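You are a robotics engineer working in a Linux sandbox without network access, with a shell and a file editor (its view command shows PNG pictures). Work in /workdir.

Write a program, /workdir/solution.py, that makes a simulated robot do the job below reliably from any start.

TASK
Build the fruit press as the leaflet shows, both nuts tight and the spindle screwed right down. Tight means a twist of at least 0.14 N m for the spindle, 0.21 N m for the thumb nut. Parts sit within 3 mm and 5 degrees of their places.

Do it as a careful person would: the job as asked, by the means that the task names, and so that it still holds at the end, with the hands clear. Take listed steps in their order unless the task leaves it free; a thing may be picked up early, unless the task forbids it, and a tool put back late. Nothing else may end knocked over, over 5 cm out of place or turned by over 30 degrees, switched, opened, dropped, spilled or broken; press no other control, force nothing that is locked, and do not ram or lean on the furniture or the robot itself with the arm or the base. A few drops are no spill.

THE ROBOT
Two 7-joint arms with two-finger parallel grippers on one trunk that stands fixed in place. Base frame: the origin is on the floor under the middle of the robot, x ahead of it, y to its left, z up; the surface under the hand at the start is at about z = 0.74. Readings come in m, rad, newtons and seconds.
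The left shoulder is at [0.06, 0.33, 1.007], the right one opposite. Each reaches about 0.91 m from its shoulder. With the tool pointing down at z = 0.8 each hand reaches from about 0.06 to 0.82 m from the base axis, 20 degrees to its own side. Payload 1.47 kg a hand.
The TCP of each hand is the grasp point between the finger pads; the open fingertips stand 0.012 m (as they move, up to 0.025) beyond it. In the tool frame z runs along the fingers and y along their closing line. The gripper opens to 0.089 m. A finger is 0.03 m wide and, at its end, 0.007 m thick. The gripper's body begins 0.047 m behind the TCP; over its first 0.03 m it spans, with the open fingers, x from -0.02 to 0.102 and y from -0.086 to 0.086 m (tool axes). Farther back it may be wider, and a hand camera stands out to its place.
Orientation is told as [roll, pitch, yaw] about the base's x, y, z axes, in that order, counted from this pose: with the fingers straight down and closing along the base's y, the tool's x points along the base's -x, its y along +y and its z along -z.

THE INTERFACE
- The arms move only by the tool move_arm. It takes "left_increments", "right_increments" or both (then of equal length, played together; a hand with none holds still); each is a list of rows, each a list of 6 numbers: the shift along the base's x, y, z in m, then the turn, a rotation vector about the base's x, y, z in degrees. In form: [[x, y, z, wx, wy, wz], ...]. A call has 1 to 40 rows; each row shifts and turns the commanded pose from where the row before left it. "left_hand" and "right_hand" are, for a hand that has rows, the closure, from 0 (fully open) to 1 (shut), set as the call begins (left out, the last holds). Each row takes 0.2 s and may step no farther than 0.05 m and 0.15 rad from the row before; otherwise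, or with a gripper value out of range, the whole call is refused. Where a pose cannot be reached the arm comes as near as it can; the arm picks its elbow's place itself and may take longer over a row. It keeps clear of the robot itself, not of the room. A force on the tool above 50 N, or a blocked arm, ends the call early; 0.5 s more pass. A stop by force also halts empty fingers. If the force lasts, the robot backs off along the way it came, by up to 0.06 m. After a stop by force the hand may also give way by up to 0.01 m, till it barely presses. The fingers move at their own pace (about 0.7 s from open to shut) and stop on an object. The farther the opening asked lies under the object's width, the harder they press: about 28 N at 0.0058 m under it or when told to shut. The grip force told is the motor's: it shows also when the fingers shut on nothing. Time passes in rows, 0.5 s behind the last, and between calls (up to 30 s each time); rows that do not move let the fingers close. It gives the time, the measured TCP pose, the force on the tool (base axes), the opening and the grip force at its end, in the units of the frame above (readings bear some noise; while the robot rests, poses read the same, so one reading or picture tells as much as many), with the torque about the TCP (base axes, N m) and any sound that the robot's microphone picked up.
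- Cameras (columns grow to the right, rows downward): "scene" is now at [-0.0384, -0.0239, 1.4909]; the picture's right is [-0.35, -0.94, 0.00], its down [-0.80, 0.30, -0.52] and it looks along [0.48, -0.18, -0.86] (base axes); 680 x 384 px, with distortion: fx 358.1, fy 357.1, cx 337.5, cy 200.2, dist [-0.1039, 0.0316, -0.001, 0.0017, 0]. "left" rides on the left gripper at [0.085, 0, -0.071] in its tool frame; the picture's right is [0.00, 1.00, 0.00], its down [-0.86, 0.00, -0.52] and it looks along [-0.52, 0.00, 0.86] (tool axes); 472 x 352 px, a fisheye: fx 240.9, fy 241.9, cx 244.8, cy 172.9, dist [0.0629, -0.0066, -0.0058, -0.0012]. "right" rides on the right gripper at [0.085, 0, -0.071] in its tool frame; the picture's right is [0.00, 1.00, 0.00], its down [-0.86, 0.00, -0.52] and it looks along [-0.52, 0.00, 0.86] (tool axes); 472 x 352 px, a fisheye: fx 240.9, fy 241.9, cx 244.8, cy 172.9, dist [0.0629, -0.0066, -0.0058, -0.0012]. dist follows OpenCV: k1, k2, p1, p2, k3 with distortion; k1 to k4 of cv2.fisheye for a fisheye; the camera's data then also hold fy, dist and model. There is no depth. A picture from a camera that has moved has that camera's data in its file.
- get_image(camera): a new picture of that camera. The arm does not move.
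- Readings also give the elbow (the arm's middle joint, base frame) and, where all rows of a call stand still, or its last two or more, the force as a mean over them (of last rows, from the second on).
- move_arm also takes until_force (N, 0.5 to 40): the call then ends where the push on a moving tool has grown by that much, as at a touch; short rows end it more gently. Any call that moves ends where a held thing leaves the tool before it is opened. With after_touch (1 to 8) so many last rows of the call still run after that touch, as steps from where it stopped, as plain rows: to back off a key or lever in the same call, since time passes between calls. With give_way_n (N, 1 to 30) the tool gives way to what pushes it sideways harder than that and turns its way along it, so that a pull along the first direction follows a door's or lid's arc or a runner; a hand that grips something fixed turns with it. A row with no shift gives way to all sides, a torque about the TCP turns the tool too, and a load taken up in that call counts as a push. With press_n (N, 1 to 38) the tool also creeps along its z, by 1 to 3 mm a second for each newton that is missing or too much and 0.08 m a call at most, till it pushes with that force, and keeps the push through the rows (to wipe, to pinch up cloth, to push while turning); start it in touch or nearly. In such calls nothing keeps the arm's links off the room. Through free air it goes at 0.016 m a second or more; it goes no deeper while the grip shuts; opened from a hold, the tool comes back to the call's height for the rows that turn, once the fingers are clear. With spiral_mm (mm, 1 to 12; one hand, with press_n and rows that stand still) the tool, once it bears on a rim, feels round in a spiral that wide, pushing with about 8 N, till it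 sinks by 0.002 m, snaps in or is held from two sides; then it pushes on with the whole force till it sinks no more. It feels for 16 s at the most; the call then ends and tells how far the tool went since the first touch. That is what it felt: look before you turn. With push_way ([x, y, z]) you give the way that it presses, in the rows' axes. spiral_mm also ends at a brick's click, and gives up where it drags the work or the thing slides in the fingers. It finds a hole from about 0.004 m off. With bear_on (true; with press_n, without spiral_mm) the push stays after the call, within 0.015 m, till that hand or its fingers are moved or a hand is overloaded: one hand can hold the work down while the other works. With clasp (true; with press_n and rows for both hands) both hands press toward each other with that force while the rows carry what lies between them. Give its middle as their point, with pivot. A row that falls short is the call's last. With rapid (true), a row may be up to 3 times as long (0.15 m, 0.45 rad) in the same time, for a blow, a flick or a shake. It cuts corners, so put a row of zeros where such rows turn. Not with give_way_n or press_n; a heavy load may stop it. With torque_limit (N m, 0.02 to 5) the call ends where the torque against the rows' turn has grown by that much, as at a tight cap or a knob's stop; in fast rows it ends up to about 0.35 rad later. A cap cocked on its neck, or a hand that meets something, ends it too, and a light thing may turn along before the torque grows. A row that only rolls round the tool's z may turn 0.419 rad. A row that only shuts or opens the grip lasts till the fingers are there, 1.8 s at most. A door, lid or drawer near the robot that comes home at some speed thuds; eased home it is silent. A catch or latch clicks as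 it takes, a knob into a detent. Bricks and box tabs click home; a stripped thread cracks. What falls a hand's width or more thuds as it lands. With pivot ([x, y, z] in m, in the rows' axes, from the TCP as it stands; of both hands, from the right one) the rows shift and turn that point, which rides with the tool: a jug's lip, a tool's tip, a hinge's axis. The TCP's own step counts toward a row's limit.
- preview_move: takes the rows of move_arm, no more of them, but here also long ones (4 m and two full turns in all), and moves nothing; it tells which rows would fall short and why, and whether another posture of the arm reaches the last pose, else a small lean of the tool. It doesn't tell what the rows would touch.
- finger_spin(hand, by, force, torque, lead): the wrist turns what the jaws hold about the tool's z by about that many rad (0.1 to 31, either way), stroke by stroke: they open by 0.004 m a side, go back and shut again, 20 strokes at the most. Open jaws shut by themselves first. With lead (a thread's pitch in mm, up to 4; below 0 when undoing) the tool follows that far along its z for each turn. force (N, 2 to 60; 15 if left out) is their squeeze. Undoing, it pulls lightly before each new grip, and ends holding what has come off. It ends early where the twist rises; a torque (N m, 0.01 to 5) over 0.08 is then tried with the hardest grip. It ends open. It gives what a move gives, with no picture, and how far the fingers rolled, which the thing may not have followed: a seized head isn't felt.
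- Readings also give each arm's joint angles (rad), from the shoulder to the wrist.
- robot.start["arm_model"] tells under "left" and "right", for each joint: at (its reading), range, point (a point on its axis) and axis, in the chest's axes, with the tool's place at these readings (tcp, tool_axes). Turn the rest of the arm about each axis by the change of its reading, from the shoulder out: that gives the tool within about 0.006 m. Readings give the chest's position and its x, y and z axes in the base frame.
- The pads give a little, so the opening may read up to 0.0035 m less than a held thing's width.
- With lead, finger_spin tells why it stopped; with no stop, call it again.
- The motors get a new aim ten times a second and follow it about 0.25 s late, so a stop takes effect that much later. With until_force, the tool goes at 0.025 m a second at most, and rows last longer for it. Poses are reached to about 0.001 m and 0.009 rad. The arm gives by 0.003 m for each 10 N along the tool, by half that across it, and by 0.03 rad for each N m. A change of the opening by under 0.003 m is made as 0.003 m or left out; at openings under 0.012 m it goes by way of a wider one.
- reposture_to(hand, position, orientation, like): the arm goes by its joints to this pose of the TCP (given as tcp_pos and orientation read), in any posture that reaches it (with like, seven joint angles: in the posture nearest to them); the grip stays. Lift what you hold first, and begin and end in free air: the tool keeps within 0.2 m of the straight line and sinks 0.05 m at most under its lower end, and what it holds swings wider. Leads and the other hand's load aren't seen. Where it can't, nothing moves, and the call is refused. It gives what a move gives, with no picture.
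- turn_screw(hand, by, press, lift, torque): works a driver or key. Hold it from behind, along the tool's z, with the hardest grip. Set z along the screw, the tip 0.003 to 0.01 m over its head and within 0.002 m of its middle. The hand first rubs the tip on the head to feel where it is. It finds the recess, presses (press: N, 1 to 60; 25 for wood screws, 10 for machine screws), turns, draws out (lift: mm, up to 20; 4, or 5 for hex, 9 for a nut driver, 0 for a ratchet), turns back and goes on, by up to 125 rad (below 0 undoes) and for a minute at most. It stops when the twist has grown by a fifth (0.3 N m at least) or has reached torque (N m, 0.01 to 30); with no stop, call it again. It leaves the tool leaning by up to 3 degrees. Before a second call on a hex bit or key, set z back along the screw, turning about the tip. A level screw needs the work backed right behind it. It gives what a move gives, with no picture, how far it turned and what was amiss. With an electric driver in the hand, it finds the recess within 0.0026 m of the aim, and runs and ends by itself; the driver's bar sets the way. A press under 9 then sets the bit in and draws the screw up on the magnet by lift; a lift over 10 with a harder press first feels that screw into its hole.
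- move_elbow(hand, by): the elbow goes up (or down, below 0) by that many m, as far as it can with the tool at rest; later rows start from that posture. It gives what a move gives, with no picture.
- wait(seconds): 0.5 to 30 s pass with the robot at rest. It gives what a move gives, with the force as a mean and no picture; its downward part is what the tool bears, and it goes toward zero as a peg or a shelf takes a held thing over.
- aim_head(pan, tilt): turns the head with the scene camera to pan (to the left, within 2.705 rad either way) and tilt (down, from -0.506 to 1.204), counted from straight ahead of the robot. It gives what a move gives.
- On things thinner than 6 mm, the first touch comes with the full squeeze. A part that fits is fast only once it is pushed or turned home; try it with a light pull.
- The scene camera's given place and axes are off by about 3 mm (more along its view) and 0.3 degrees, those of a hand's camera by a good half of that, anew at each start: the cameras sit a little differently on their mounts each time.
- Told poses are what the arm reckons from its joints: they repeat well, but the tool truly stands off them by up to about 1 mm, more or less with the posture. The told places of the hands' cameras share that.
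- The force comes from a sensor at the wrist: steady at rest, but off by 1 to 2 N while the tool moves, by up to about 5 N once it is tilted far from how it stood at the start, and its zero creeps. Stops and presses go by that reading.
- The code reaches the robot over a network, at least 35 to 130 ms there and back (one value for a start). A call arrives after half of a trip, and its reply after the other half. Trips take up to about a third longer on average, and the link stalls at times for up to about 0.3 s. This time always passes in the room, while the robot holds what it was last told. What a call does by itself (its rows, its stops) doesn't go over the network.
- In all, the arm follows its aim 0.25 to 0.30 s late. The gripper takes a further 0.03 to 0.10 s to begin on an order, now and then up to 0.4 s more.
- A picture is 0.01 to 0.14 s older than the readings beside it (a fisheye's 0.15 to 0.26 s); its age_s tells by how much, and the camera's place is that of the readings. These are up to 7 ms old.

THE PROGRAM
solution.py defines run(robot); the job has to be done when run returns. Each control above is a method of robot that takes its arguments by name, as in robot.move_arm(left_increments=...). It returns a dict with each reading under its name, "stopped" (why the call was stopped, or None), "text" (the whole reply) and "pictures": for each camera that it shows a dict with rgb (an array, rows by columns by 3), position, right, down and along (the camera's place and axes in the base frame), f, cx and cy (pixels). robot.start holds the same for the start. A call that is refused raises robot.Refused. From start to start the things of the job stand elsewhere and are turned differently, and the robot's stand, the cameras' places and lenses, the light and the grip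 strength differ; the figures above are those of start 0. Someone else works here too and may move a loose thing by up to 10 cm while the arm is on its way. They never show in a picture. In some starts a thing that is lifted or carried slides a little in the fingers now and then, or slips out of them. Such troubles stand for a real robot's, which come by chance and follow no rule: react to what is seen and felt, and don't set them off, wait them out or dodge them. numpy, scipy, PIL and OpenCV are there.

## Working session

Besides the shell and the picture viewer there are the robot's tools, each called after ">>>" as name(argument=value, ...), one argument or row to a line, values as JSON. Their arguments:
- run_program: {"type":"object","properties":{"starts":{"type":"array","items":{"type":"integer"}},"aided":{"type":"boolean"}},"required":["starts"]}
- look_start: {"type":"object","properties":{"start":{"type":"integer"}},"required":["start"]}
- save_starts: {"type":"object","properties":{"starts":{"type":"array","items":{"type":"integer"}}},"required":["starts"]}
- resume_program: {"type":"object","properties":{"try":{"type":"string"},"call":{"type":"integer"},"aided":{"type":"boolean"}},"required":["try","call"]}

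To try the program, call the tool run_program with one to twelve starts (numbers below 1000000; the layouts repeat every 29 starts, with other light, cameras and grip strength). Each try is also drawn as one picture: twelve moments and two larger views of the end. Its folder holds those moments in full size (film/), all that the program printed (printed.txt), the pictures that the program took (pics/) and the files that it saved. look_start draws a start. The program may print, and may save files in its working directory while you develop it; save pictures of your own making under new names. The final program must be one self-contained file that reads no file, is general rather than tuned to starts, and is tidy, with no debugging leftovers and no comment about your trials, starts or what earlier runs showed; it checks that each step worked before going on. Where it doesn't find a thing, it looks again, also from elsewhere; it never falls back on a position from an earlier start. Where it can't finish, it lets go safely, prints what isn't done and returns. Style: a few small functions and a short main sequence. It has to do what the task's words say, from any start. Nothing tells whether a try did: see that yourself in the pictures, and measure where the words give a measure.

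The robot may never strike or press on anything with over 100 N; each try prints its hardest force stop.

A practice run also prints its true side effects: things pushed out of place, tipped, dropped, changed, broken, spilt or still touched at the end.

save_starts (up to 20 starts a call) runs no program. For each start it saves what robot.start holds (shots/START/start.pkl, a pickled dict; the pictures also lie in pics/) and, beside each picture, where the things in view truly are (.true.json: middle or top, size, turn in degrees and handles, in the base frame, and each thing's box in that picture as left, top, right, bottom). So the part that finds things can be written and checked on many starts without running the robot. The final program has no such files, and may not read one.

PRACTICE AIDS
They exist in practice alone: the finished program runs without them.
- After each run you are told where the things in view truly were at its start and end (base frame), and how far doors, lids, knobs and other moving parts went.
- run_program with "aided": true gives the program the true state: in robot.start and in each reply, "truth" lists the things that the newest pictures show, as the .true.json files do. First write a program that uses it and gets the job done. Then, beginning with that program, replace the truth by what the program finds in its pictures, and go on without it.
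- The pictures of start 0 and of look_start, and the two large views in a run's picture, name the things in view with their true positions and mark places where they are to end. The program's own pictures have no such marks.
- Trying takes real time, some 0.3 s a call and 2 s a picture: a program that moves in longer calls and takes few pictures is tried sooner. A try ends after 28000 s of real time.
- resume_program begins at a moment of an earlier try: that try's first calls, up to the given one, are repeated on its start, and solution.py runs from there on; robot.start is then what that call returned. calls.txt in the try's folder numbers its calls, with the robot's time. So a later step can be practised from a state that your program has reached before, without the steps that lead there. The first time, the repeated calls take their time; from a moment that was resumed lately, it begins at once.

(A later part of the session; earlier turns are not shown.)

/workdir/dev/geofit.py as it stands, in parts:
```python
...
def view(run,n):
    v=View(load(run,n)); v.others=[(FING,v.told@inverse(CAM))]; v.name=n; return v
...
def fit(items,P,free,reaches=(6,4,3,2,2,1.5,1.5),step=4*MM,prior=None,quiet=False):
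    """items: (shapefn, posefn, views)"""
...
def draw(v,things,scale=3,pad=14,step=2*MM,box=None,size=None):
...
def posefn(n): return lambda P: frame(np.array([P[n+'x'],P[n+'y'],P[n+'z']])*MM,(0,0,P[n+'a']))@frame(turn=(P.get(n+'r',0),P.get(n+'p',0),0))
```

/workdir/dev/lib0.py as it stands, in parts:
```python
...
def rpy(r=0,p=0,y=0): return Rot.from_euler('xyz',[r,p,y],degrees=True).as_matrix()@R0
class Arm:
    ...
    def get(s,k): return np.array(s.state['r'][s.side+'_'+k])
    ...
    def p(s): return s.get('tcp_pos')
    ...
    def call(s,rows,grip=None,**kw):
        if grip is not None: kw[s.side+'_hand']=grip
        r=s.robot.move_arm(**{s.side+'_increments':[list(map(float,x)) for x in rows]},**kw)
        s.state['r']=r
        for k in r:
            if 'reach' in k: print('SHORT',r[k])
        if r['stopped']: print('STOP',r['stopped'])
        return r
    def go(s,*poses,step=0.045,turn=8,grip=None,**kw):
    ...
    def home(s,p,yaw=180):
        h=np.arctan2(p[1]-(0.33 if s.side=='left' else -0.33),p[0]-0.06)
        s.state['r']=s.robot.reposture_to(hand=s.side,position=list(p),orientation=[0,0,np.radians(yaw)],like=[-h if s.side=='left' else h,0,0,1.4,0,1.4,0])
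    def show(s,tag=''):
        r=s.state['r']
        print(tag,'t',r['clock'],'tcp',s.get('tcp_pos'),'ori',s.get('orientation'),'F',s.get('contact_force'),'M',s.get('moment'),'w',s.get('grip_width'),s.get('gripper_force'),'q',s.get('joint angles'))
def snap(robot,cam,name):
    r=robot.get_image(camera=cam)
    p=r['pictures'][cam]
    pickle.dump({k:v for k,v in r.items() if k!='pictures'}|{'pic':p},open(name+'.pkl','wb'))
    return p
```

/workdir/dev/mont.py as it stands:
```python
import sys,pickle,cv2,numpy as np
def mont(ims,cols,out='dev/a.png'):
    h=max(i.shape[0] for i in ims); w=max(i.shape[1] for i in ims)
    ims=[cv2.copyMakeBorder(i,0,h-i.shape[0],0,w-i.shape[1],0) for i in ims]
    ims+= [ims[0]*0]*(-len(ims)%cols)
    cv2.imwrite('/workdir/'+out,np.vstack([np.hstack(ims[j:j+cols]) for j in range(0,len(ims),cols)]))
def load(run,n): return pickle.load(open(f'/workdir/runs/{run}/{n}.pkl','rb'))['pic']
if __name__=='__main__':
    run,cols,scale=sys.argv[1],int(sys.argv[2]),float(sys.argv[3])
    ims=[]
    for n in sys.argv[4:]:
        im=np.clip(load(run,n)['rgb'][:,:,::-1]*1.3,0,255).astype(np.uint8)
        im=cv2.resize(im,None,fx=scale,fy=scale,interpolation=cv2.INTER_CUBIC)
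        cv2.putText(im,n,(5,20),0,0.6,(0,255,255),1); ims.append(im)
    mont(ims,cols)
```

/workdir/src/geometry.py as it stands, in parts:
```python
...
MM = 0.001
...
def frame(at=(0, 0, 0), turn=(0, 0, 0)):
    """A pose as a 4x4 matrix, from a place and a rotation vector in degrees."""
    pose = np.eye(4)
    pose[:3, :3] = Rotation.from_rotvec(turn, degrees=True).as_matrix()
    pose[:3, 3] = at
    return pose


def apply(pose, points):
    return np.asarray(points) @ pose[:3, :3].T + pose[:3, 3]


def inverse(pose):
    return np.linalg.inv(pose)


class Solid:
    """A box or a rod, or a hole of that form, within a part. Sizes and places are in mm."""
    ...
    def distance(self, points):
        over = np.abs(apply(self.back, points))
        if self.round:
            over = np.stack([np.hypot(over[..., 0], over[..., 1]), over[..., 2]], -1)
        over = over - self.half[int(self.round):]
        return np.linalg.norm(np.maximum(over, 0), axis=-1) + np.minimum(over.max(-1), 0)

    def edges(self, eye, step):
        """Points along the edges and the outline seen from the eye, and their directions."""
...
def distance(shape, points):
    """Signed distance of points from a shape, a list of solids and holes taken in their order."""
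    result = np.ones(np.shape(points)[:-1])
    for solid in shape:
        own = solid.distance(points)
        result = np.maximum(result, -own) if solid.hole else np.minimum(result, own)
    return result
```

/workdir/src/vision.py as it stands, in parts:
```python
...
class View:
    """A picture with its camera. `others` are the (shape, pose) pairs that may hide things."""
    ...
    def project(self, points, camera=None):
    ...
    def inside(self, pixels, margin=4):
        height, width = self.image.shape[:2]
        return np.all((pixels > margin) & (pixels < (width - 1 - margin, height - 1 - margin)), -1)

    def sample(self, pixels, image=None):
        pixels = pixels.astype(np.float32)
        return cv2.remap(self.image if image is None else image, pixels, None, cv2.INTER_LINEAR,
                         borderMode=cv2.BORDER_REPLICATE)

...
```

View /workdir/dev/a.png

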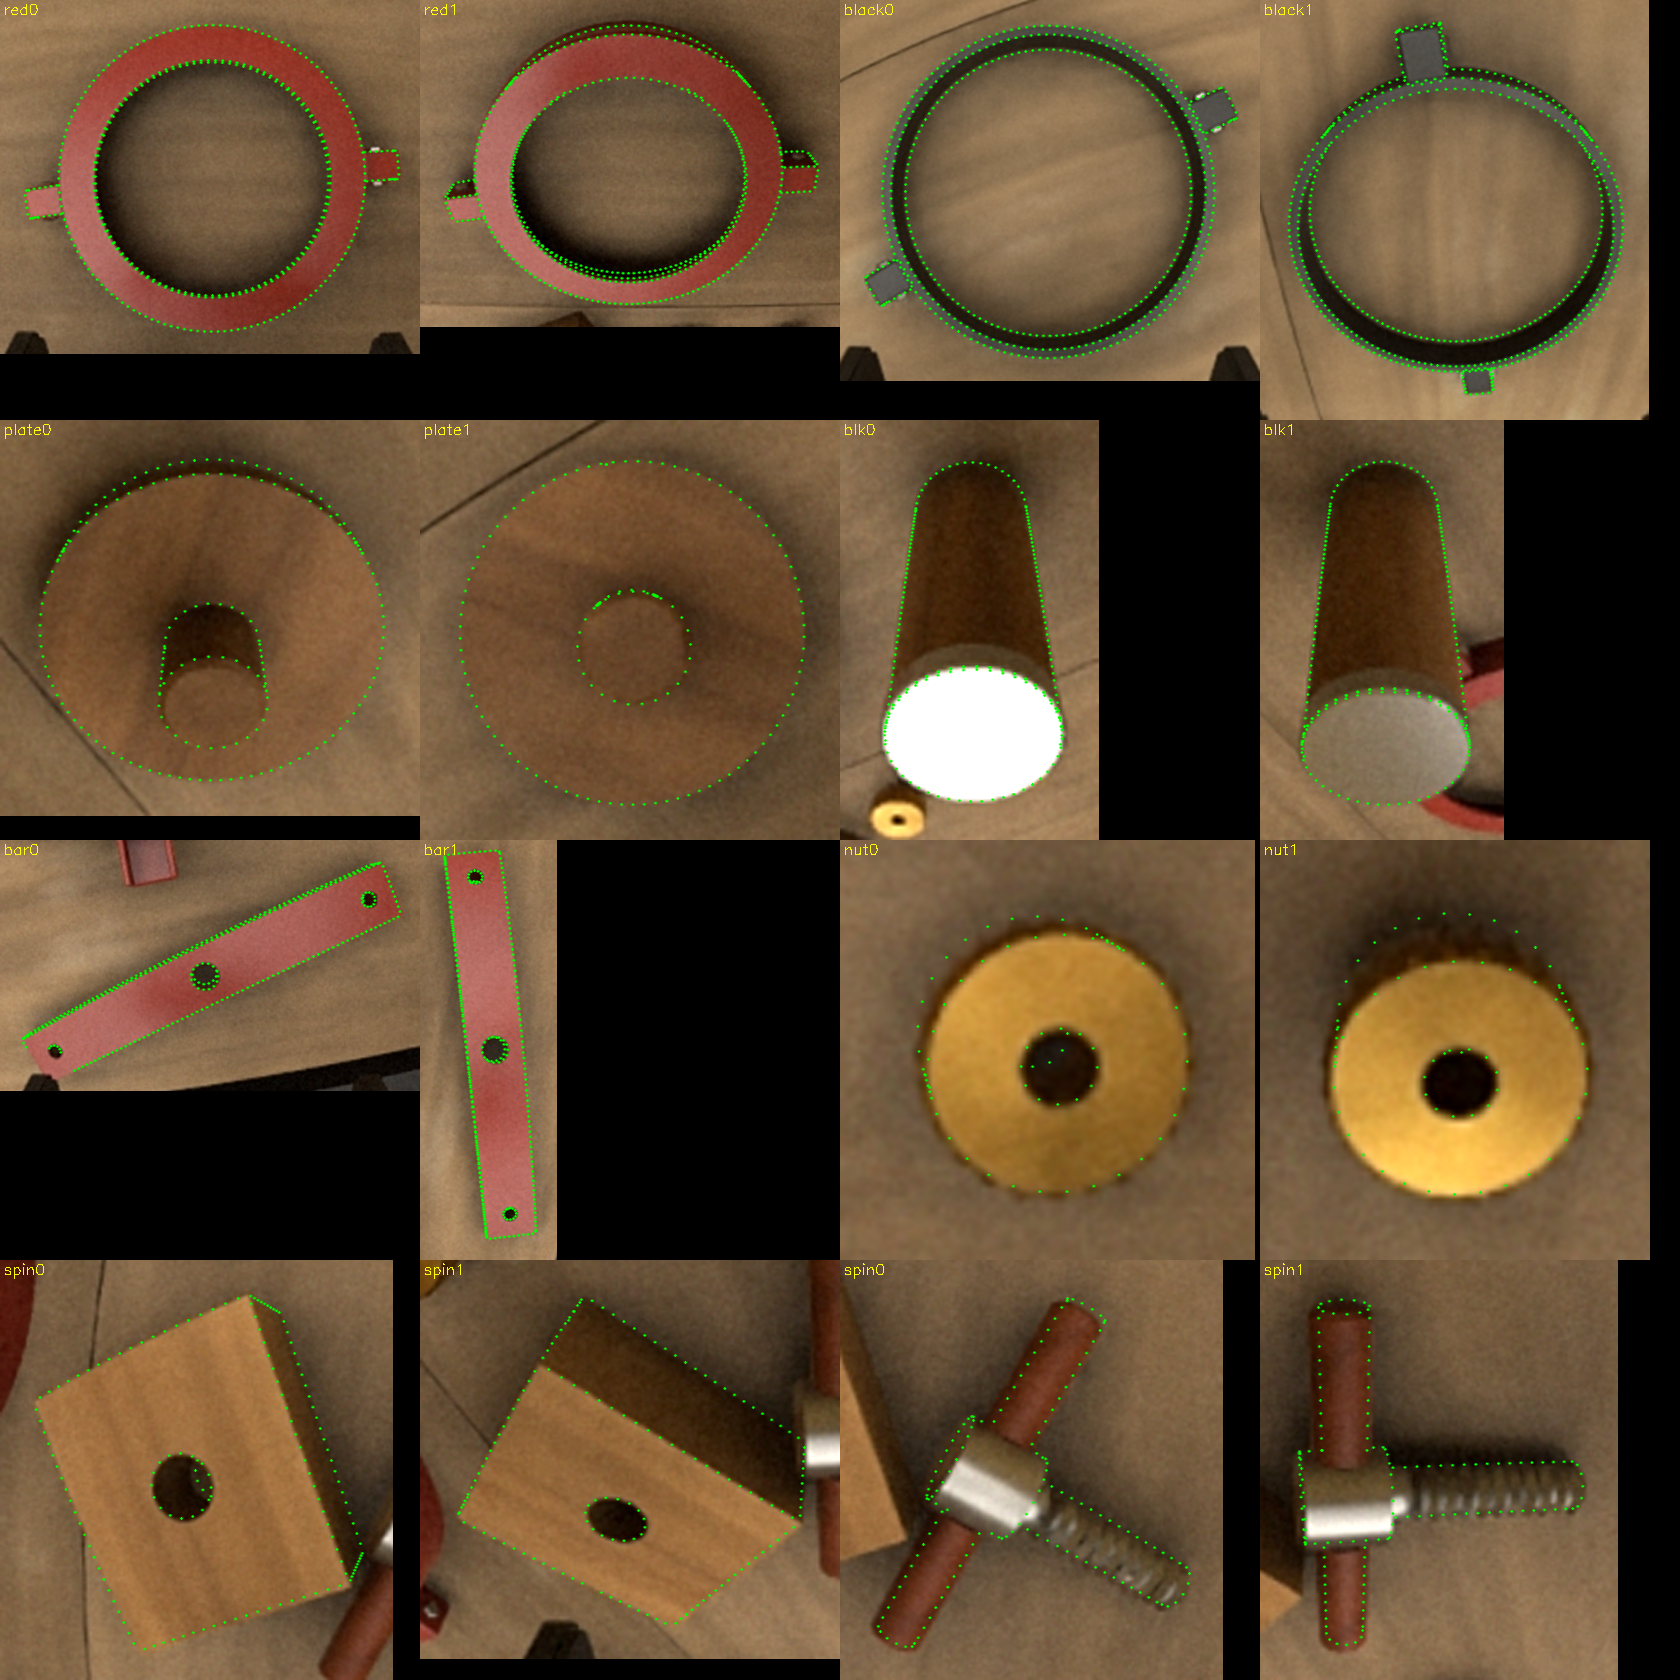

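```bash
cd /workdir; cat > dev/e1.py <<'EOF'
def run(robot):
    st={'r':robot.start}
    L,Rr=Arm(robot,'left',st),Arm(robot,'right',st)
    L.home([0.35,0.3,1.1],yaw=90)
    Rr.home([0.40,-0.03,1.05],yaw=180)
    Rr.go(([0.40,-0.03,1.05],rpy(0,0,90)),grip=0.865)
    L.go(([0.40,0.12,1.07],rpy(0,-55,-90+180)@np.eye(3)) if False else ([0.40,0.16,1.10],Rot.from_euler('x',-50,degrees=True).as_matrix()@rpy(0,0,90)))
    L.show('L'); snap(robot,'left','side0')
    L.go(([0.40,0.16,1.10],rpy(0,0,90)),([0.40,0.16,1.10],rpy(0,0,180)),([0.40,0.16,1.10],rpy(0,0,270)))
    L.go(([0.40,0.10,1.06],Rot.from_euler('x',-55,degrees=True).as_matrix()@rpy(0,0,270)))
    L.show('L'); snap(robot,'left','side1')
    L.go(([0.40,0.16,1.06],None))
    Rr.go((None,rpy(0,0,180))); snap(robot,'left','side2')
    Rr.call([[0]*6],grip=0.0); snap(robot,'left','side3')
    Rr.go((None,rpy(0,0,90))); snap(robot,'left','side4')
    L.go(([0.35,0.35,1.1],rpy(0,0,270)))
    S=np.array([0.4137,-0.2209,0.954])
    Rr.go(([0.4137,-0.15,1.02],rpy(0,0,180)),grip=0.865)
    def probe(tag,start,way,R):
        Rr.go((start,R))
        r=Rr.call([np.r_[np.array(way)*0.005,0,0,0]]*14,until_force=2.5)
        print(tag,'stud in tool frame',((S-Rr.p)@Rr.R*1000).round(1),'F',Rr.get('contact_force'),r['stopped'] is not None, Rr.get('grip_width'))
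        Rr.go((start,R))
    for s,gap in [(8,.03),(20,.03),(30,.035),(38,.04),(45,.045),(52,.05),(60,.055),(70,.07),(85,.075),(100,.075)]:
        Rr.go(([S[0],S[1]+gap,Rr.p[2]],None))
        probe(f'back s={s}',S+[0,gap,0.024-s/1000],[0,-1,0],rpy(0,0,180))
    Rr.go(([S[0],S[1]+0.075,1.02],None),([S[0]+0.04,S[1],1.02],None))
    for s,gap in [(20,.03),(45,.035),(65,.04),(85,.045),(105,.055),(125,.06),(150,.07)]:
        Rr.go(([S[0]+gap,S[1],Rr.p[2]],None))
        probe(f'rear s={s}',S+[gap,0,0.024-s/1000],[-1,0,0],rpy(0,0,180))
    Rr.go(([S[0]+0.07,S[1],1.0],None),([S[0]-0.035,S[1],1.0],None))
    for x in [.035,.05,.07,.085,.098]:
        Rr.go(([S[0]-x,S[1],Rr.p[2]],None))
        probe(f'cam x={x}',S+[-x,0,-0.03],[0,0,-1],rpy(0,0,180))
    Rr.go(([S[0]-0.085,S[1]+0.04,0.93],None))
    probe('cam side',S+[-0.085,0.04,-0.075],[0,-1,0],rpy(0,0,180))
    Rr.go(([S[0]-0.085,S[1]+0.04,1.05],None))
EOF
cat dev/lib0.py dev/e1.py > solution.py
```

```text
(no output)
```

>>> run_program(
  starts=[0],
  aided=true,
)

```text
start 0: the program ran to its end; ended at 143 s after 112 calls; force stops 0; side effects: none; picture: runs/007_start0/film.png
truly, at the start (base frame, m): stave middle [0.476, 0.187, 0.801], turned -78.0 degrees; stave middle [0.554, 0.168, 0.801], turned -78.0 degrees; stave middle [0.497, 0.087, 0.801], turned -78.0 degrees; stave middle [0.568, 0.101, 0.801], turned -78.0 degrees; stave middle [0.54, 0.234, 0.801], turned -78.0 degrees; stave middle [0.49, 0.12, 0.801], turned -78.0 degrees; stave middle [0.574, 0.068, 0.801], turned -78.0 degrees; stave middle [0.504, 0.053, 0.801], turned -78.0 degrees; stave middle [0.547, 0.201, 0.801], turned -78.0 degrees; stave middle [0.47, 0.22, 0.801], turned -78.0 degrees; stave middle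 [0.561, 0.135, 0.801], turned -78.0 degrees; stave middle [0.483, 0.153, 0.801], turned -78.0 degrees; black hoop middle [0.301, 0.11, 0.749], turned -82.0 degrees; red top hoop middle [0.475, -0.402, 0.75], turned -84.0 degrees; pressing plate middle [0.332, -0.646, 0.761], turned -139.0 degrees; pressing block middle [0.476, -0.551, 0.806], turned 106.0 degrees
truly, at the end (base frame, m): stave middle [0.476, 0.187, 0.801], turned -78.0 degrees; stave middle [0.554, 0.168, 0.801], turned -78.0 degrees; stave middle [0.497, 0.087, 0.801], turned -78.0 degrees; stave middle [0.568, 0.101, 0.801], turned -78.0 degrees; stave middle [0.54, 0.234, 0.801], turned -78.0 degrees; stave middle [0.49, 0.12, 0.801], turned -78.0 degrees; stave middle [0.574, 0.068, 0.801], turned -78.0 degrees; stave middle [0.504, 0.053, 0.801], turned -78.0 degrees; stave middle [0.547, 0.201, 0.801], turned -78.0 degrees; stave middle [0.47, 0.22, 0.801], turned -78.0 degrees; stave middle [0.561, 0.135, 0.801], turned -78.0 degrees; stave middle [0.483, 0.153, 0.801], turned -78.0 degrees; black hoop middle [0.301, 0.11, 0.749], turned -82.0 degrees; red top hoop middle [0.475, -0.402, 0.75], turned -84.0 degrees; pressing plate middle [0.332, -0.646, 0.761], turned -139.0 degrees; pressing block middle [0.476, -0.551, 0.806], turned 106.0 degrees
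much as was asked; the commanded pose now lies on the row's line, as far along as the tool got
rear s=65 stud in tool frame [-19.2   0.4 -40. ] F [-0.1 -0.5  0.1] True 0.0129
STOP stopped in row 6 (right hand): the force on the tool changed by as much as was asked; the commanded pose now lies on the row's line, as far along as the tool got
rear s=85 stud in tool frame [-26.6   1.  -60.8] F [ 0.2  0.  -0.1] True 0.012
STOP stopped in row 7 (right hand): the force on the tool changed by as much as was asked; the commanded pose now lies on the row's line, as far along as the tool got
rear s=105 stud in tool frame [-30.4  -0.4 -81.2] F [ 0.  -0.2 -0.4] True 0.012
STOP stopped in row 2 (right hand): the force on the tool changed by as much as was asked; the commanded pose now lies on the row's line, as far along as the tool got
rear s=125 stud in tool frame [ -60.4    0.5 -100.7] F [ 0.3 -0.1 -0.1] True 0.012
STOP stopped in row 3 (right hand): the force on the tool changed by as much as was asked; the commanded pose now lies on the row's line, as far along as the tool got
rear s=150 stud in tool frame [-6.380e+01  1.000e-01 -1.256e+02] F [ 0.  -0.2  0. ] True 0.012
STOP stopped in row 13 (right hand): the force on the tool changed by as much as was asked; the commanded pose now lies on the row's line, as far along as the tool got
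cam x=0.035 stud in tool frame [ 34.5  -0.4 -85.5] F [-0.1 -0.3 -0.2] True 0.012
cam x=0.05 stud in tool frame [  50.6    0.4 -100.6] F [ 0.1 -0.1  0. ] False 0.012
STOP stopped in row 14 (right hand): the force on the tool changed by as much as was asked; the commanded pose now lies on the row's line, as far along as the tool got
cam x=0.07 stud in tool frame [ 69.2   1.3 -91.1] F [1.3 0.1 0.8] True 0.012
STOP stopped in row 10 (right hand): the force on the tool changed by as much as was asked; the commanded pose now lies on the row's line, as far along as the tool got
cam x=0.085 stud in tool frame [ 83.9   0.4 -69.5] F [ 1.3 -0.2  1.3] True 0.012
STOP stopped in row 9 (right hand): the force on the tool changed by as much as was asked; the commanded pose now lies on the row's line, as far along as the tool got
cam x=0.098 stud in tool frame [ 97.7   0.7 -65.3] F [-0.3 -0.2 -0.3] True 0.012
STOP stopped in row 7 (right hand): the force on the tool changed by as much as was asked; the commanded pose now lies on the row's line, as far along as the tool got
cam side stud in tool frame [ 85.   16.6 -74.7] F [ 0.  -0.2 -0.2] True 0.012
```

```bash
cd /workdir; R=$(ls runs | tail -1); grep -v '^STOP' runs/$R/printed.txt | cut -c1-200; grep '^STOP' runs/$R/printed.txt | head -2;  python3 dev/mont.py $R 3 1.3 side0 side1 side2 side3 side4
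```

```text
L t 11.7 tcp [0.3999 0.1604 1.0991] ori [0.009 0.874 1.576] F [ 0.4 -0.2  0.4] M [ 0.05 -0.01 -0.02] w 0.0888 0.1 q [ 1.15  -0.843 -0.85   2.386  0.234  1.025 -1.272]
L t 20.6 tcp [0.3998 0.0999 1.0599] ori [-0.007 -0.96  -1.565] F [ 0.1 -0.2  0.3] M [ 0.05 -0.03  0.  ] w 0.0888 0.0 q [ 0.777 -0.506 -0.515  2.463  0.833  0.991  1.426]
back s=8 stud in tool frame [ 0.2 24.4 15.9] F [-0.2  0.2  0. ] True 0.012
back s=20 stud in tool frame [-0.4 24.3  4.1] F [0.2 1.2 0. ] True 0.012
back s=30 stud in tool frame [ 0.1 24.5 -5.6] F [ 0.1  1.3 -0.2] True 0.012
back s=38 stud in tool frame [  0.7  27.9 -13.4] F [ 0.   0.8 -0.4] True 0.012
back s=45 stud in tool frame [ -0.3  29.  -20.4] F [0.  0.  0.4] True 0.012
back s=52 stud in tool frame [ -0.1  36.5 -27.6] F [-0.1  0.4  0.6] True 0.012
back s=60 stud in tool frame [  0.   50.8 -34.6] F [ 0.1 -0.6  2.6] True 0.0123
back s=70 stud in tool frame [  0.3  62.2 -46.6] F [ 0.1  1.1 -0.3] True 0.012
back s=85 stud in tool frame [  0.8  62.3 -61.2] F [0.1 0.3 0. ] True 0.012
back s=100 stud in tool frame [ -0.5  65.9 -76. ] F [ 0.1  0.9 -0.2] True 0.012
rear s=20 stud in tool frame [40.2  0.8  3.6] F [ 0.  -0.2 -0.1] False 0.012
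rear s=45 stud in tool frame [-20.5   0.4 -21. ] F [ 0.3  0.9 -0.1] True 0.0123
rear s=65 stud in tool frame [-19.2   0.4 -40. ] F [-0.1 -0.5  0.1] True 0.0129
rear s=85 stud in tool frame [-26.6   1.  -60.8] F [ 0.2  0.  -0.1] True 0.012
rear s=105 stud in tool frame [-30.4  -0.4 -81.2] F [ 0.  -0.2 -0.4] True 0.012
rear s=125 stud in tool frame [ -60.4    0.5 -100.7] F [ 0.3 -0.1 -0.1] True 0.012
rear s=150 stud in tool frame [-6.380e+01  1.000e-01 -1.256e+02] F [ 0.  -0.2  0. ] True 0.012
cam x=0.035 stud in tool frame [ 34.5  -0.4 -85.5] F [-0.1 -0.3 -0.2] True 0.012
cam x=0.05 stud in tool frame [  50.6    0.4 -100.6] F [ 0.1 -0.1  0. ] False 0.012
cam x=0.07 stud in tool frame [ 69.2   1.3 -91.1] F [1.3 0.1 0.8] True 0.012
cam x=0.085 stud in tool frame [ 83.9   0.4 -69.5] F [ 1.3 -0.2  1.3] True 0.012
cam x=0.098 stud in tool frame [ 97.7   0.7 -65.3] F [-0.3 -0.2 -0.3] True 0.012
cam side stud in tool frame [ 85.   16.6 -74.7] F [ 0.  -0.2 -0.2] True 0.012
STOP stopped in row 3 (right hand): the force on the tool changed by as much as was asked; the commanded pose now lies on the row's line, as far along as the tool got
STOP stopped in row 3 (right hand): the force on the tool changed by as much as was asked; the commanded pose now lies on the row's line, as far along as the tool got
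```

View /workdir/dev/a.png

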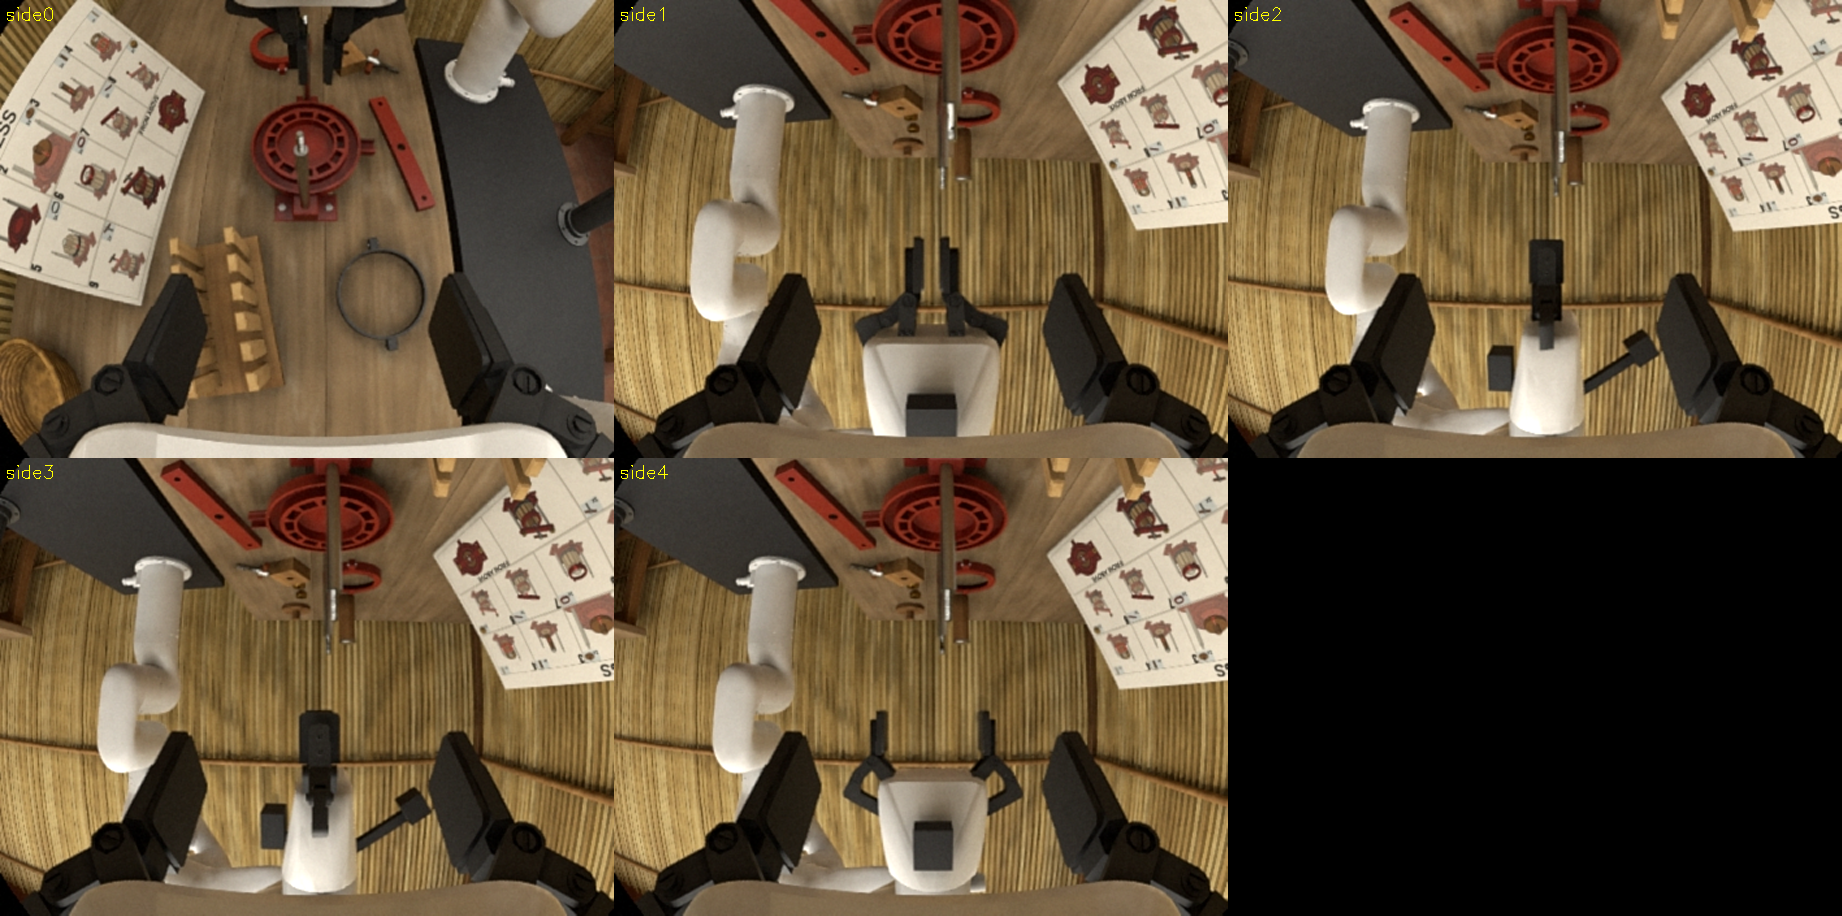

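```bash
cd /workdir; cat > dev/g4.py <<'EOF'
exec(open('/workdir/dev/geofit.py').read())
def vs(s6,s4=''): return [view('006_start0',n) for n in s6.split()]+[view('004_start0',n) for n in s4.split()]
def sf(P):
    s=[Solid((P['L'],P['W']),(0,P['h']))]
    for i in range(6):
        for g in(-1,1): s.append(Solid((P['w'],P['t']),(6,P['H']),at=((i-2.5)*P['p'],g*P['r'],0)))
    return s
P=dict(x=522,y=144,z=740,a=-78,L=215,W=100,h=20,w=22,t=12,H=116,p=34,r=36,m0=.7,m1=1.1,m2=1,m3=0,m4=0,m5=0)
V=vs('rack0 rack1 rack2','rack0 rack1 black1')
fit([(sf,posefn(''),V)],P,'x y a L W h w t H p r'.split(),reaches=(5,4,3,2,2,1.5,1.5),step=5*MM)
ims=[draw(v,[(sf(P),posefn('')(P))],size=800,step=5*MM) for v in (V[0],V[5])]
mont(ims,2)
EOF
python3 dev/g4.py
```

```text
rms 0.538 n 455.0 of 4190
x=522.78(±0.12), y=146.28(±0.18), a=-77.23(±0.07), L=208.89(±0.50), W=95.98(±0.40), h=17.14(±0.34), w=22.43(±0.20), t=11.70(±0.16), H=119.38(±0.22), p=33.48(±0.06), r=36.40(±0.07)
```

View /workdir/dev/a.png

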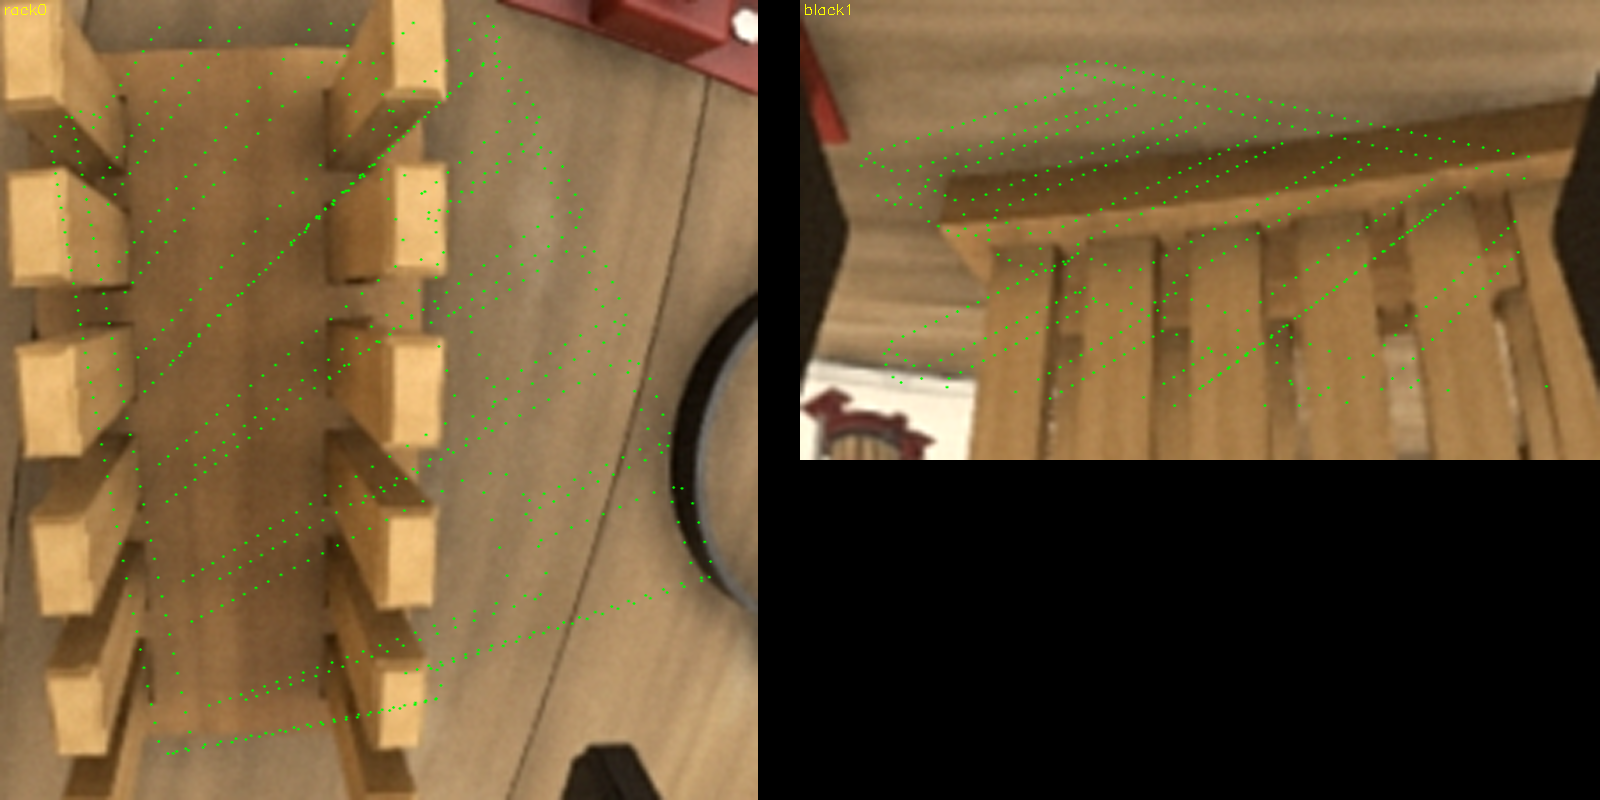

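```bash
cd /workdir; sed -i "s/P\['p'\]/P['q']/; s/P\['r'\]/P['s']/; s/p=34,r=36/q=34,s=40/; s/H p r/H q s/; s/size=800/size=600/" dev/g4.py; python3 dev/g4.py
```

```text
rms 0.362 n 2324.0 of 4442
x=521.26(±0.03), y=143.74(±0.03), a=-78.41(±0.02), L=222.44(±0.38), W=105.27(±0.32), h=16.80(±0.27), w=21.85(±0.06), t=11.78(±0.06), H=112.43(±0.13), q=34.18(±0.02), s=36.13(±0.03)
```

View /workdir/dev/a.png

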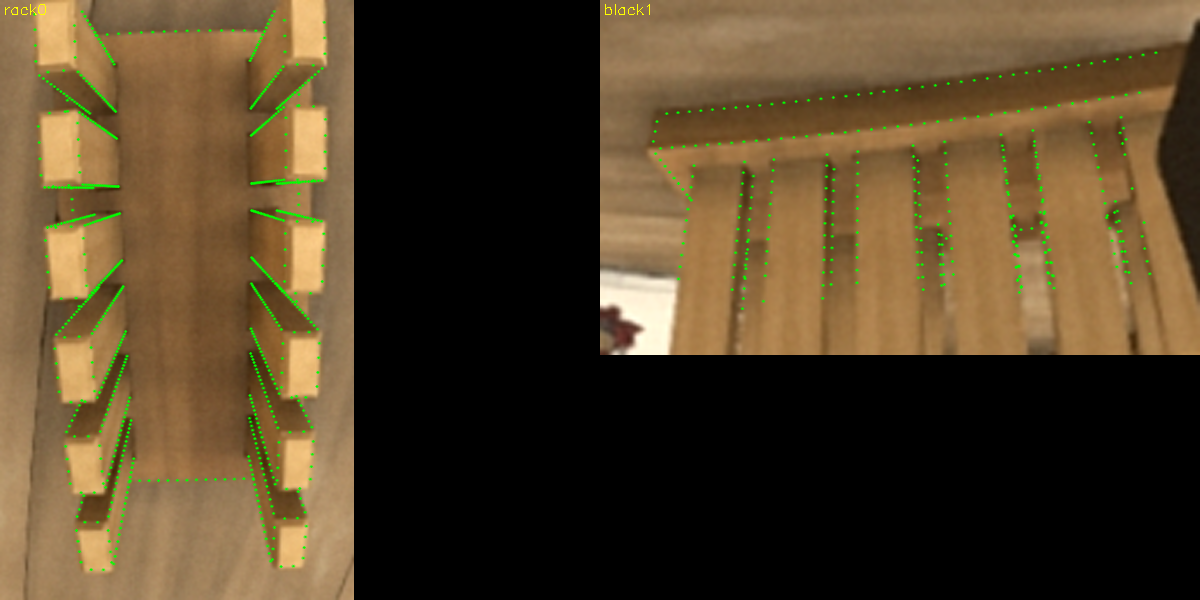

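```bash
cd /workdir; cat > src/parts.py <<'EOF'


# ---------------------------------------------------------------- the kit

def around(radius, degrees, z=0):
    return radius * np.cos(np.radians(degrees)), radius * np.sin(np.radians(degrees)), z


def both(make):
    return [make(-1), make(1)]


TABLE_Z = 0.74
BASE = [*both(lambda s: Solid((100, 40), (0, 7), (0, s * 94, 0))),
        *both(lambda s: Solid((40, 24), (7, 32), (0, s * 100, 0))),
        Solid((30, 22), (28, 37), (-101, 0, 0), seen=False),
        Solid(176, (30, 46)), Solid(168, (34, 46), hole=True),
        Solid(136, (34, 50)), Solid(90, (34, 50), hole=True),
        *[Solid((12.6, 22.6), (34, 50), around(55, a), (0, 0, a), hole=True) for a in range(0, 360, 30)],
        *both(lambda s: Solid(14, (32, 184), (0, s * 100, 0))),
        *both(lambda s: Solid(7, (184, 214), (0, s * 100, 0)))]
PLATE = [Solid(87, (0, 14)), Solid(24, (14, 42))]
BLOCK = [Solid(44, (0, 132))]
STAVE = [Solid((22, 12), (0, 107)), Solid((19, 9), (107, 110), seen=False)]
LUGS = both(lambda s: Solid((20, 14), (2, 18), (s * 74, 0, 0)))
BLACK_HOOP = [*LUGS, Solid(134, (0, 18)), Solid(126, (0, 18), hole=True)]
RED_HOOP = [*LUGS, Solid(132, (0, 21)), Solid(126, (0, 18), hole=True), Solid(100, (18, 21), hole=True)]
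BAR = [Solid((232, 32), (0, 16)), Solid(14.5, (0, 16), hole=True),
       *both(lambda s: Solid(8.4, (0, 16), (s * 100, 0, 0), hole=True))]
NUT = [Solid(18, (0, 6), seen=False), Solid(28, (6, 18)), Solid(8, (0, 18), hole=True)]
SPINDLE = [Solid(13, (0, 48)), Solid(22, (48, 68)), Solid(12, (-45, 45), (0, 0, 58), (0, 90, 0))]
HOLDER = [Solid((70, 60), (0, 30)), Solid(15, (4, 30), hole=True)]
RACK = [Solid((222, 108), (0, 17))]
POCKETS = [frame(((i - 2.5) * 34 * MM, row * 36 * MM, 6 * MM)) for i in range(6) for row in (-1, 1)]
EOF
cat > src/search.py <<'EOF'


def tones(rgb):
    """Redness, blueness and brightness on a log scale."""
    red, green, blue = np.moveaxis(np.log(np.asarray(rgb, np.float32) + 6), -1, 0)
    return np.stack([red - green, blue - green, green], -1)


def table_grid(low, high, step):
    xs, ys = np.meshgrid(np.arange(low[0], high[0], step), np.arange(low[1], high[1], step), indexing="ij")
    return np.stack([xs, ys, 0 * xs + TABLE_Z], -1)


def likeness(view, colour):
    """How well each pixel's tone, counted from the table's, lies within a colour's bounds."""
    tone = tones(view.image) - view.table
    low, high = np.transpose(colour)
    return np.clip(np.minimum(tone - low, high - tone) / (0.06, 0.08, 0.2) + 0.5, 0, 1).prod(-1).astype(np.float32)


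def search(view, shape, colour, rest, yaws, low, high, count=3, step=3 * MM):
    """The poses on the table where a shape best covers pixels of its colour, with their scores."""
    like, grid = likeness(view, colour), table_grid(low, high, step)
    corners = np.vstack([apply(rest, solid.edges(np.ones(3), 0.01)[0]) for solid in shape])
    span = int(np.hypot(*corners[:, :2].T).max() / step) + 4
    patch = table_grid((-span * step,) * 2, ((span + 0.5) * step,) * 2, step) * (1, 1, 0)
    top = corners[:, 2].max()
    heights = np.linspace(top - 2 * MM, 4 * MM, 1 + int(top / 0.025))
    layers = []
    for z in heights:
        pixels = view.project(grid + (0, 0, z))
        layers.append(view.sample(pixels, like) * view.inside(pixels, 0))
    scores = []
    for yaw in yaws:
        back = inverse(frame(turn=(0, 0, yaw)) @ rest)
        gaps = np.array([distance(shape, apply(back, patch + (0, 0, z))) for z in heights])
        inner, outer = gaps < 0, (gaps > 4 * MM) & (gaps < 9 * MM)
        kernels = (inner / inner.sum() - outer / outer.sum()).astype(np.float32)
        scores.append(sum(cv2.filter2D(layer, -1, kernel, borderType=cv2.BORDER_CONSTANT)
                          for layer, kernel in zip(layers, kernels)))
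    best, turn = np.max(scores, 0), np.argmax(scores, 0)
    found = []
    for _ in range(count):
        at = np.unravel_index(best.argmax(), best.shape)
        found.append((float(best[at]), frame(grid[at], (0, 0, yaws[turn[at]])) @ rest))
        best[np.linalg.norm(grid - grid[at], axis=-1) < 0.025] = -1
    return found
EOF
cat > dev/common.py <<'EOF'
import sys,pickle,json,glob,time
sys.path.insert(0,'/workdir/dev')
from mont import mont,load
for f in ['geometry','parts','vision','search']: exec(open(f'/workdir/src/{f}.py').read())
def start(i): return pickle.load(open(f'/workdir/shots/{i}/start.pkl','rb'))
def truth(i):
    th={}
    for c in ['scene','left','right']:
        for t in json.load(open(f'/workdir/shots/{i}/pics/000_{c}.true.json'))['things']: th[(t['name'],tuple(t['centre']))]=t
    return list(th.values())
def yaw(T): return np.degrees(np.arctan2(T[1,0],T[0,0]))
EOF
cat > dev/t1.py <<'EOF'
exec(open('/workdir/dev/common.py').read())
out={}
for i in range(29):
    v=View(start(i)['pictures']['scene'])
    g=table_grid((0.35,-0.6),(0.7,0.3),0.01); v.table=np.median(tones(v.sample(v.project(g))).reshape(-1,3),0)
    t=time.time()
    f=search(v,[Solid(176,(40,48))],[(0.35,3),(-0.5,1),(-3,1)],np.eye(4),[0],(0.2,-0.6),(0.95,0.3),count=1)
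    out[i]=f[0][1][:2,3]
    T={t['name']:t for t in truth(i)}
    c=lambda n,d:(tones(v.sample(v.project(np.array([[np.add(T[n]['centre'],d)]]))))[0,0]-v.table).round(2)
    print(i,round(f[0][0],2),f[0][1][:2,3].round(3),v.table.round(2),'plate',c('pressing plate',(-0.02,0.02,-0.007)),'block',c('pressing block',(0,0,0)),'stave',c('stave',(0,0,0.03)))
pickle.dump(out,open('/workdir/dev/bases.pkl','wb'))
EOF
python3 dev/t1.py
```

```text
0 0.62 [ 0.416 -0.12 ] [ 0.22 -0.34  4.35] plate [ 0.15 -0.15 -0.14] block [ 0.17 -0.22 -0.39] stave [ 0.04 -0.13  0.22]
1 0.6 [ 0.413 -0.165] [ 0.18 -0.29  4.43] plate [ 0.12 -0.16 -0.12] block [ 0.19 -0.28 -0.4 ] stave [ 0.06 -0.15  0.17]
2 0.59 [ 0.464 -0.117] [ 0.29 -0.32  4.18] plate [ 0.14 -0.16 -0.29] block [ 0.17 -0.27 -0.41] stave [ 0.06 -0.16  0.19]
3 0.58 [ 0.509 -0.168] [ 0.2  -0.29  4.57] plate [ 0.12 -0.14 -0.11] block [ 0.15 -0.24 -0.34] stave [ 0.04 -0.14  0.21]
4 0.59 [ 0.416 -0.273] [ 0.21 -0.3   4.42] plate [ 0.1  -0.11 -0.19] block [ 0.17 -0.27 -0.47] stave [ 0.04 -0.12  0.17]
5 0.61 [ 0.458 -0.12 ] [ 0.19 -0.29  4.52] plate [ 0.14 -0.17 -0.26] block [ 0.18 -0.22 -0.47] stave [ 0.03 -0.12  0.29]
6 0.45 [ 0.416 -0.267] [ 0.19 -0.3   4.44] plate [ 0.12 -0.13 -0.08] block [ 0.16 -0.24 -0.43] stave [ 0.05 -0.16  0.17]
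7 0.62 [ 0.407 -0.114] [ 0.15 -0.25  4.56] plate [ 0.12 -0.15 -0.21] block [ 0.17 -0.23 -0.44] stave [ 0.04 -0.12  0.17]
8 0.5 [ 0.509 -0.165] [ 0.24 -0.37  4.42] plate [ 0.1  -0.21 -0.07] block [ 0.16 -0.27 -0.42] stave [ 0.03 -0.09  0.25]
9 0.62 [ 0.416 -0.12 ] [ 0.22 -0.38  4.35] plate [ 0.12 -0.13 -0.09] block [ 0.16 -0.15 -0.34] stave [ 0.03 -0.13  0.28]
10 0.62 [ 0.464 -0.168] [ 0.22 -0.27  4.24] plate [ 0.15 -0.19 -0.29] block [ 0.18 -0.23 -0.43] stave [ 0.06 -0.15  0.15]
11 0.61 [ 0.461 -0.168] [ 0.26 -0.34  4.59] plate [ 0.13 -0.17 -0.18] block [ 0.17 -0.23 -0.37] stave [ 0.03 -0.15  0.21]
12 0.6 [ 0.413 -0.165] [ 0.18 -0.27  4.4 ] plate [ 0.17 -0.24 -0.31] block [ 0.22 -0.24 -0.36] stave [ 0.07 -0.15  0.14]
13 0.61 [ 0.461 -0.117] [ 0.15 -0.25  4.42] plate [ 0.12 -0.13 -0.07] block [ 0.16 -0.24 -0.37] stave [ 0.03 -0.1   0.27]
14 0.52 [ 0.614 -0.171] [ 0.2  -0.27  4.49] plate [ 0.12 -0.13 -0.24] block [ 0.17 -0.31 -0.51] stave [ 0.06 -0.17  0.14]
15 0.59 [ 0.467 -0.219] [ 0.1  -0.18  4.43] plate [ 0.15 -0.17 -0.28] block [ 0.17 -0.21 -0.29] stave [ 0.05 -0.14  0.19]
16 0.66 [ 0.461 -0.27 ] [ 0.21 -0.27  4.86] plate [ 0.14 -0.17 -0.18] block [ 0.17 -0.24 -0.42] stave [ 0.06 -0.13  0.11]
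17 0.47 [ 0.614 -0.174] [ 0.27 -0.34  4.36] plate [ 0.12 -0.08 -0.07] block [ 0.18 -0.29 -0.41] stave [ 0.06 -0.13  0.13]
18 0.57 [ 0.515 -0.168] [ 0.15 -0.26  4.43] plate [ 0.13 -0.14 -0.11] block [ 0.16 -0.24 -0.34] stave [ 0.05 -0.15  0.24]
19 0.57 [ 0.47  -0.117] [ 0.16 -0.27  4.44] plate [ 0.08 -0.15 -0.18] block [ 0.14 -0.22 -0.33] stave [ 0.04 -0.12  0.21]
20 0.59 [ 0.422 -0.123] [ 0.21 -0.27  4.62] plate [ 0.14 -0.18 -0.38] block [ 0.15 -0.23 -0.37] stave [ 0.05 -0.12  0.2 ]
21 0.56 [ 0.416 -0.114] [ 0.2  -0.3   4.39] plate [ 0.15 -0.17 -0.25] block [ 0.17 -0.24 -0.45] stave [ 0.06 -0.12  0.2 ]
22 0.61 [ 0.554 -0.21 ] [ 0.19 -0.26  4.56] plate [ 0.13 -0.15 -0.17] block [ 0.17 -0.22 -0.38] stave [ 0.03 -0.1   0.21]
23 0.63 [ 0.413 -0.21 ] [ 0.17 -0.28  4.4 ] plate [ 0.15 -0.15 -0.29] block [ 0.01  0.06 -0.84] stave [ 0.04 -0.12  0.19]
24 0.62 [ 0.455 -0.12 ] [ 0.21 -0.27  4.44] plate [ 0.13 -0.16 -0.15] block [ 0.17 -0.23 -0.41] stave [ 0.07 -0.16  0.18]
25 0.64 [ 0.413 -0.168] [ 0.21 -0.28  4.71] plate [ 0.13 -0.13 -0.08] block [ 0.16 -0.19 -0.35] stave [ 0.03 -0.12  0.21]
26 0.61 [ 0.458 -0.264] [ 0.24 -0.33  4.43] plate [ 0.15 -0.2  -0.29] block [ 0.17 -0.24 -0.42] stave [ 0.04 -0.11  0.21]
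27 0.63 [ 0.413 -0.27 ] [ 0.16 -0.26  4.61] plate [ 0.13 -0.12 -0.15] block [ 0.16 -0.22 -0.38] stave [ 0.05 -0.15  0.14]
28 0.61 [ 0.419 -0.222] [ 0.18 -0.31  4.52] plate [ 0.1  -0.14 -0.16] block [ 0.16 -0.23 -0.4 ] stave [ 0.05 -0.1   0.23]
```

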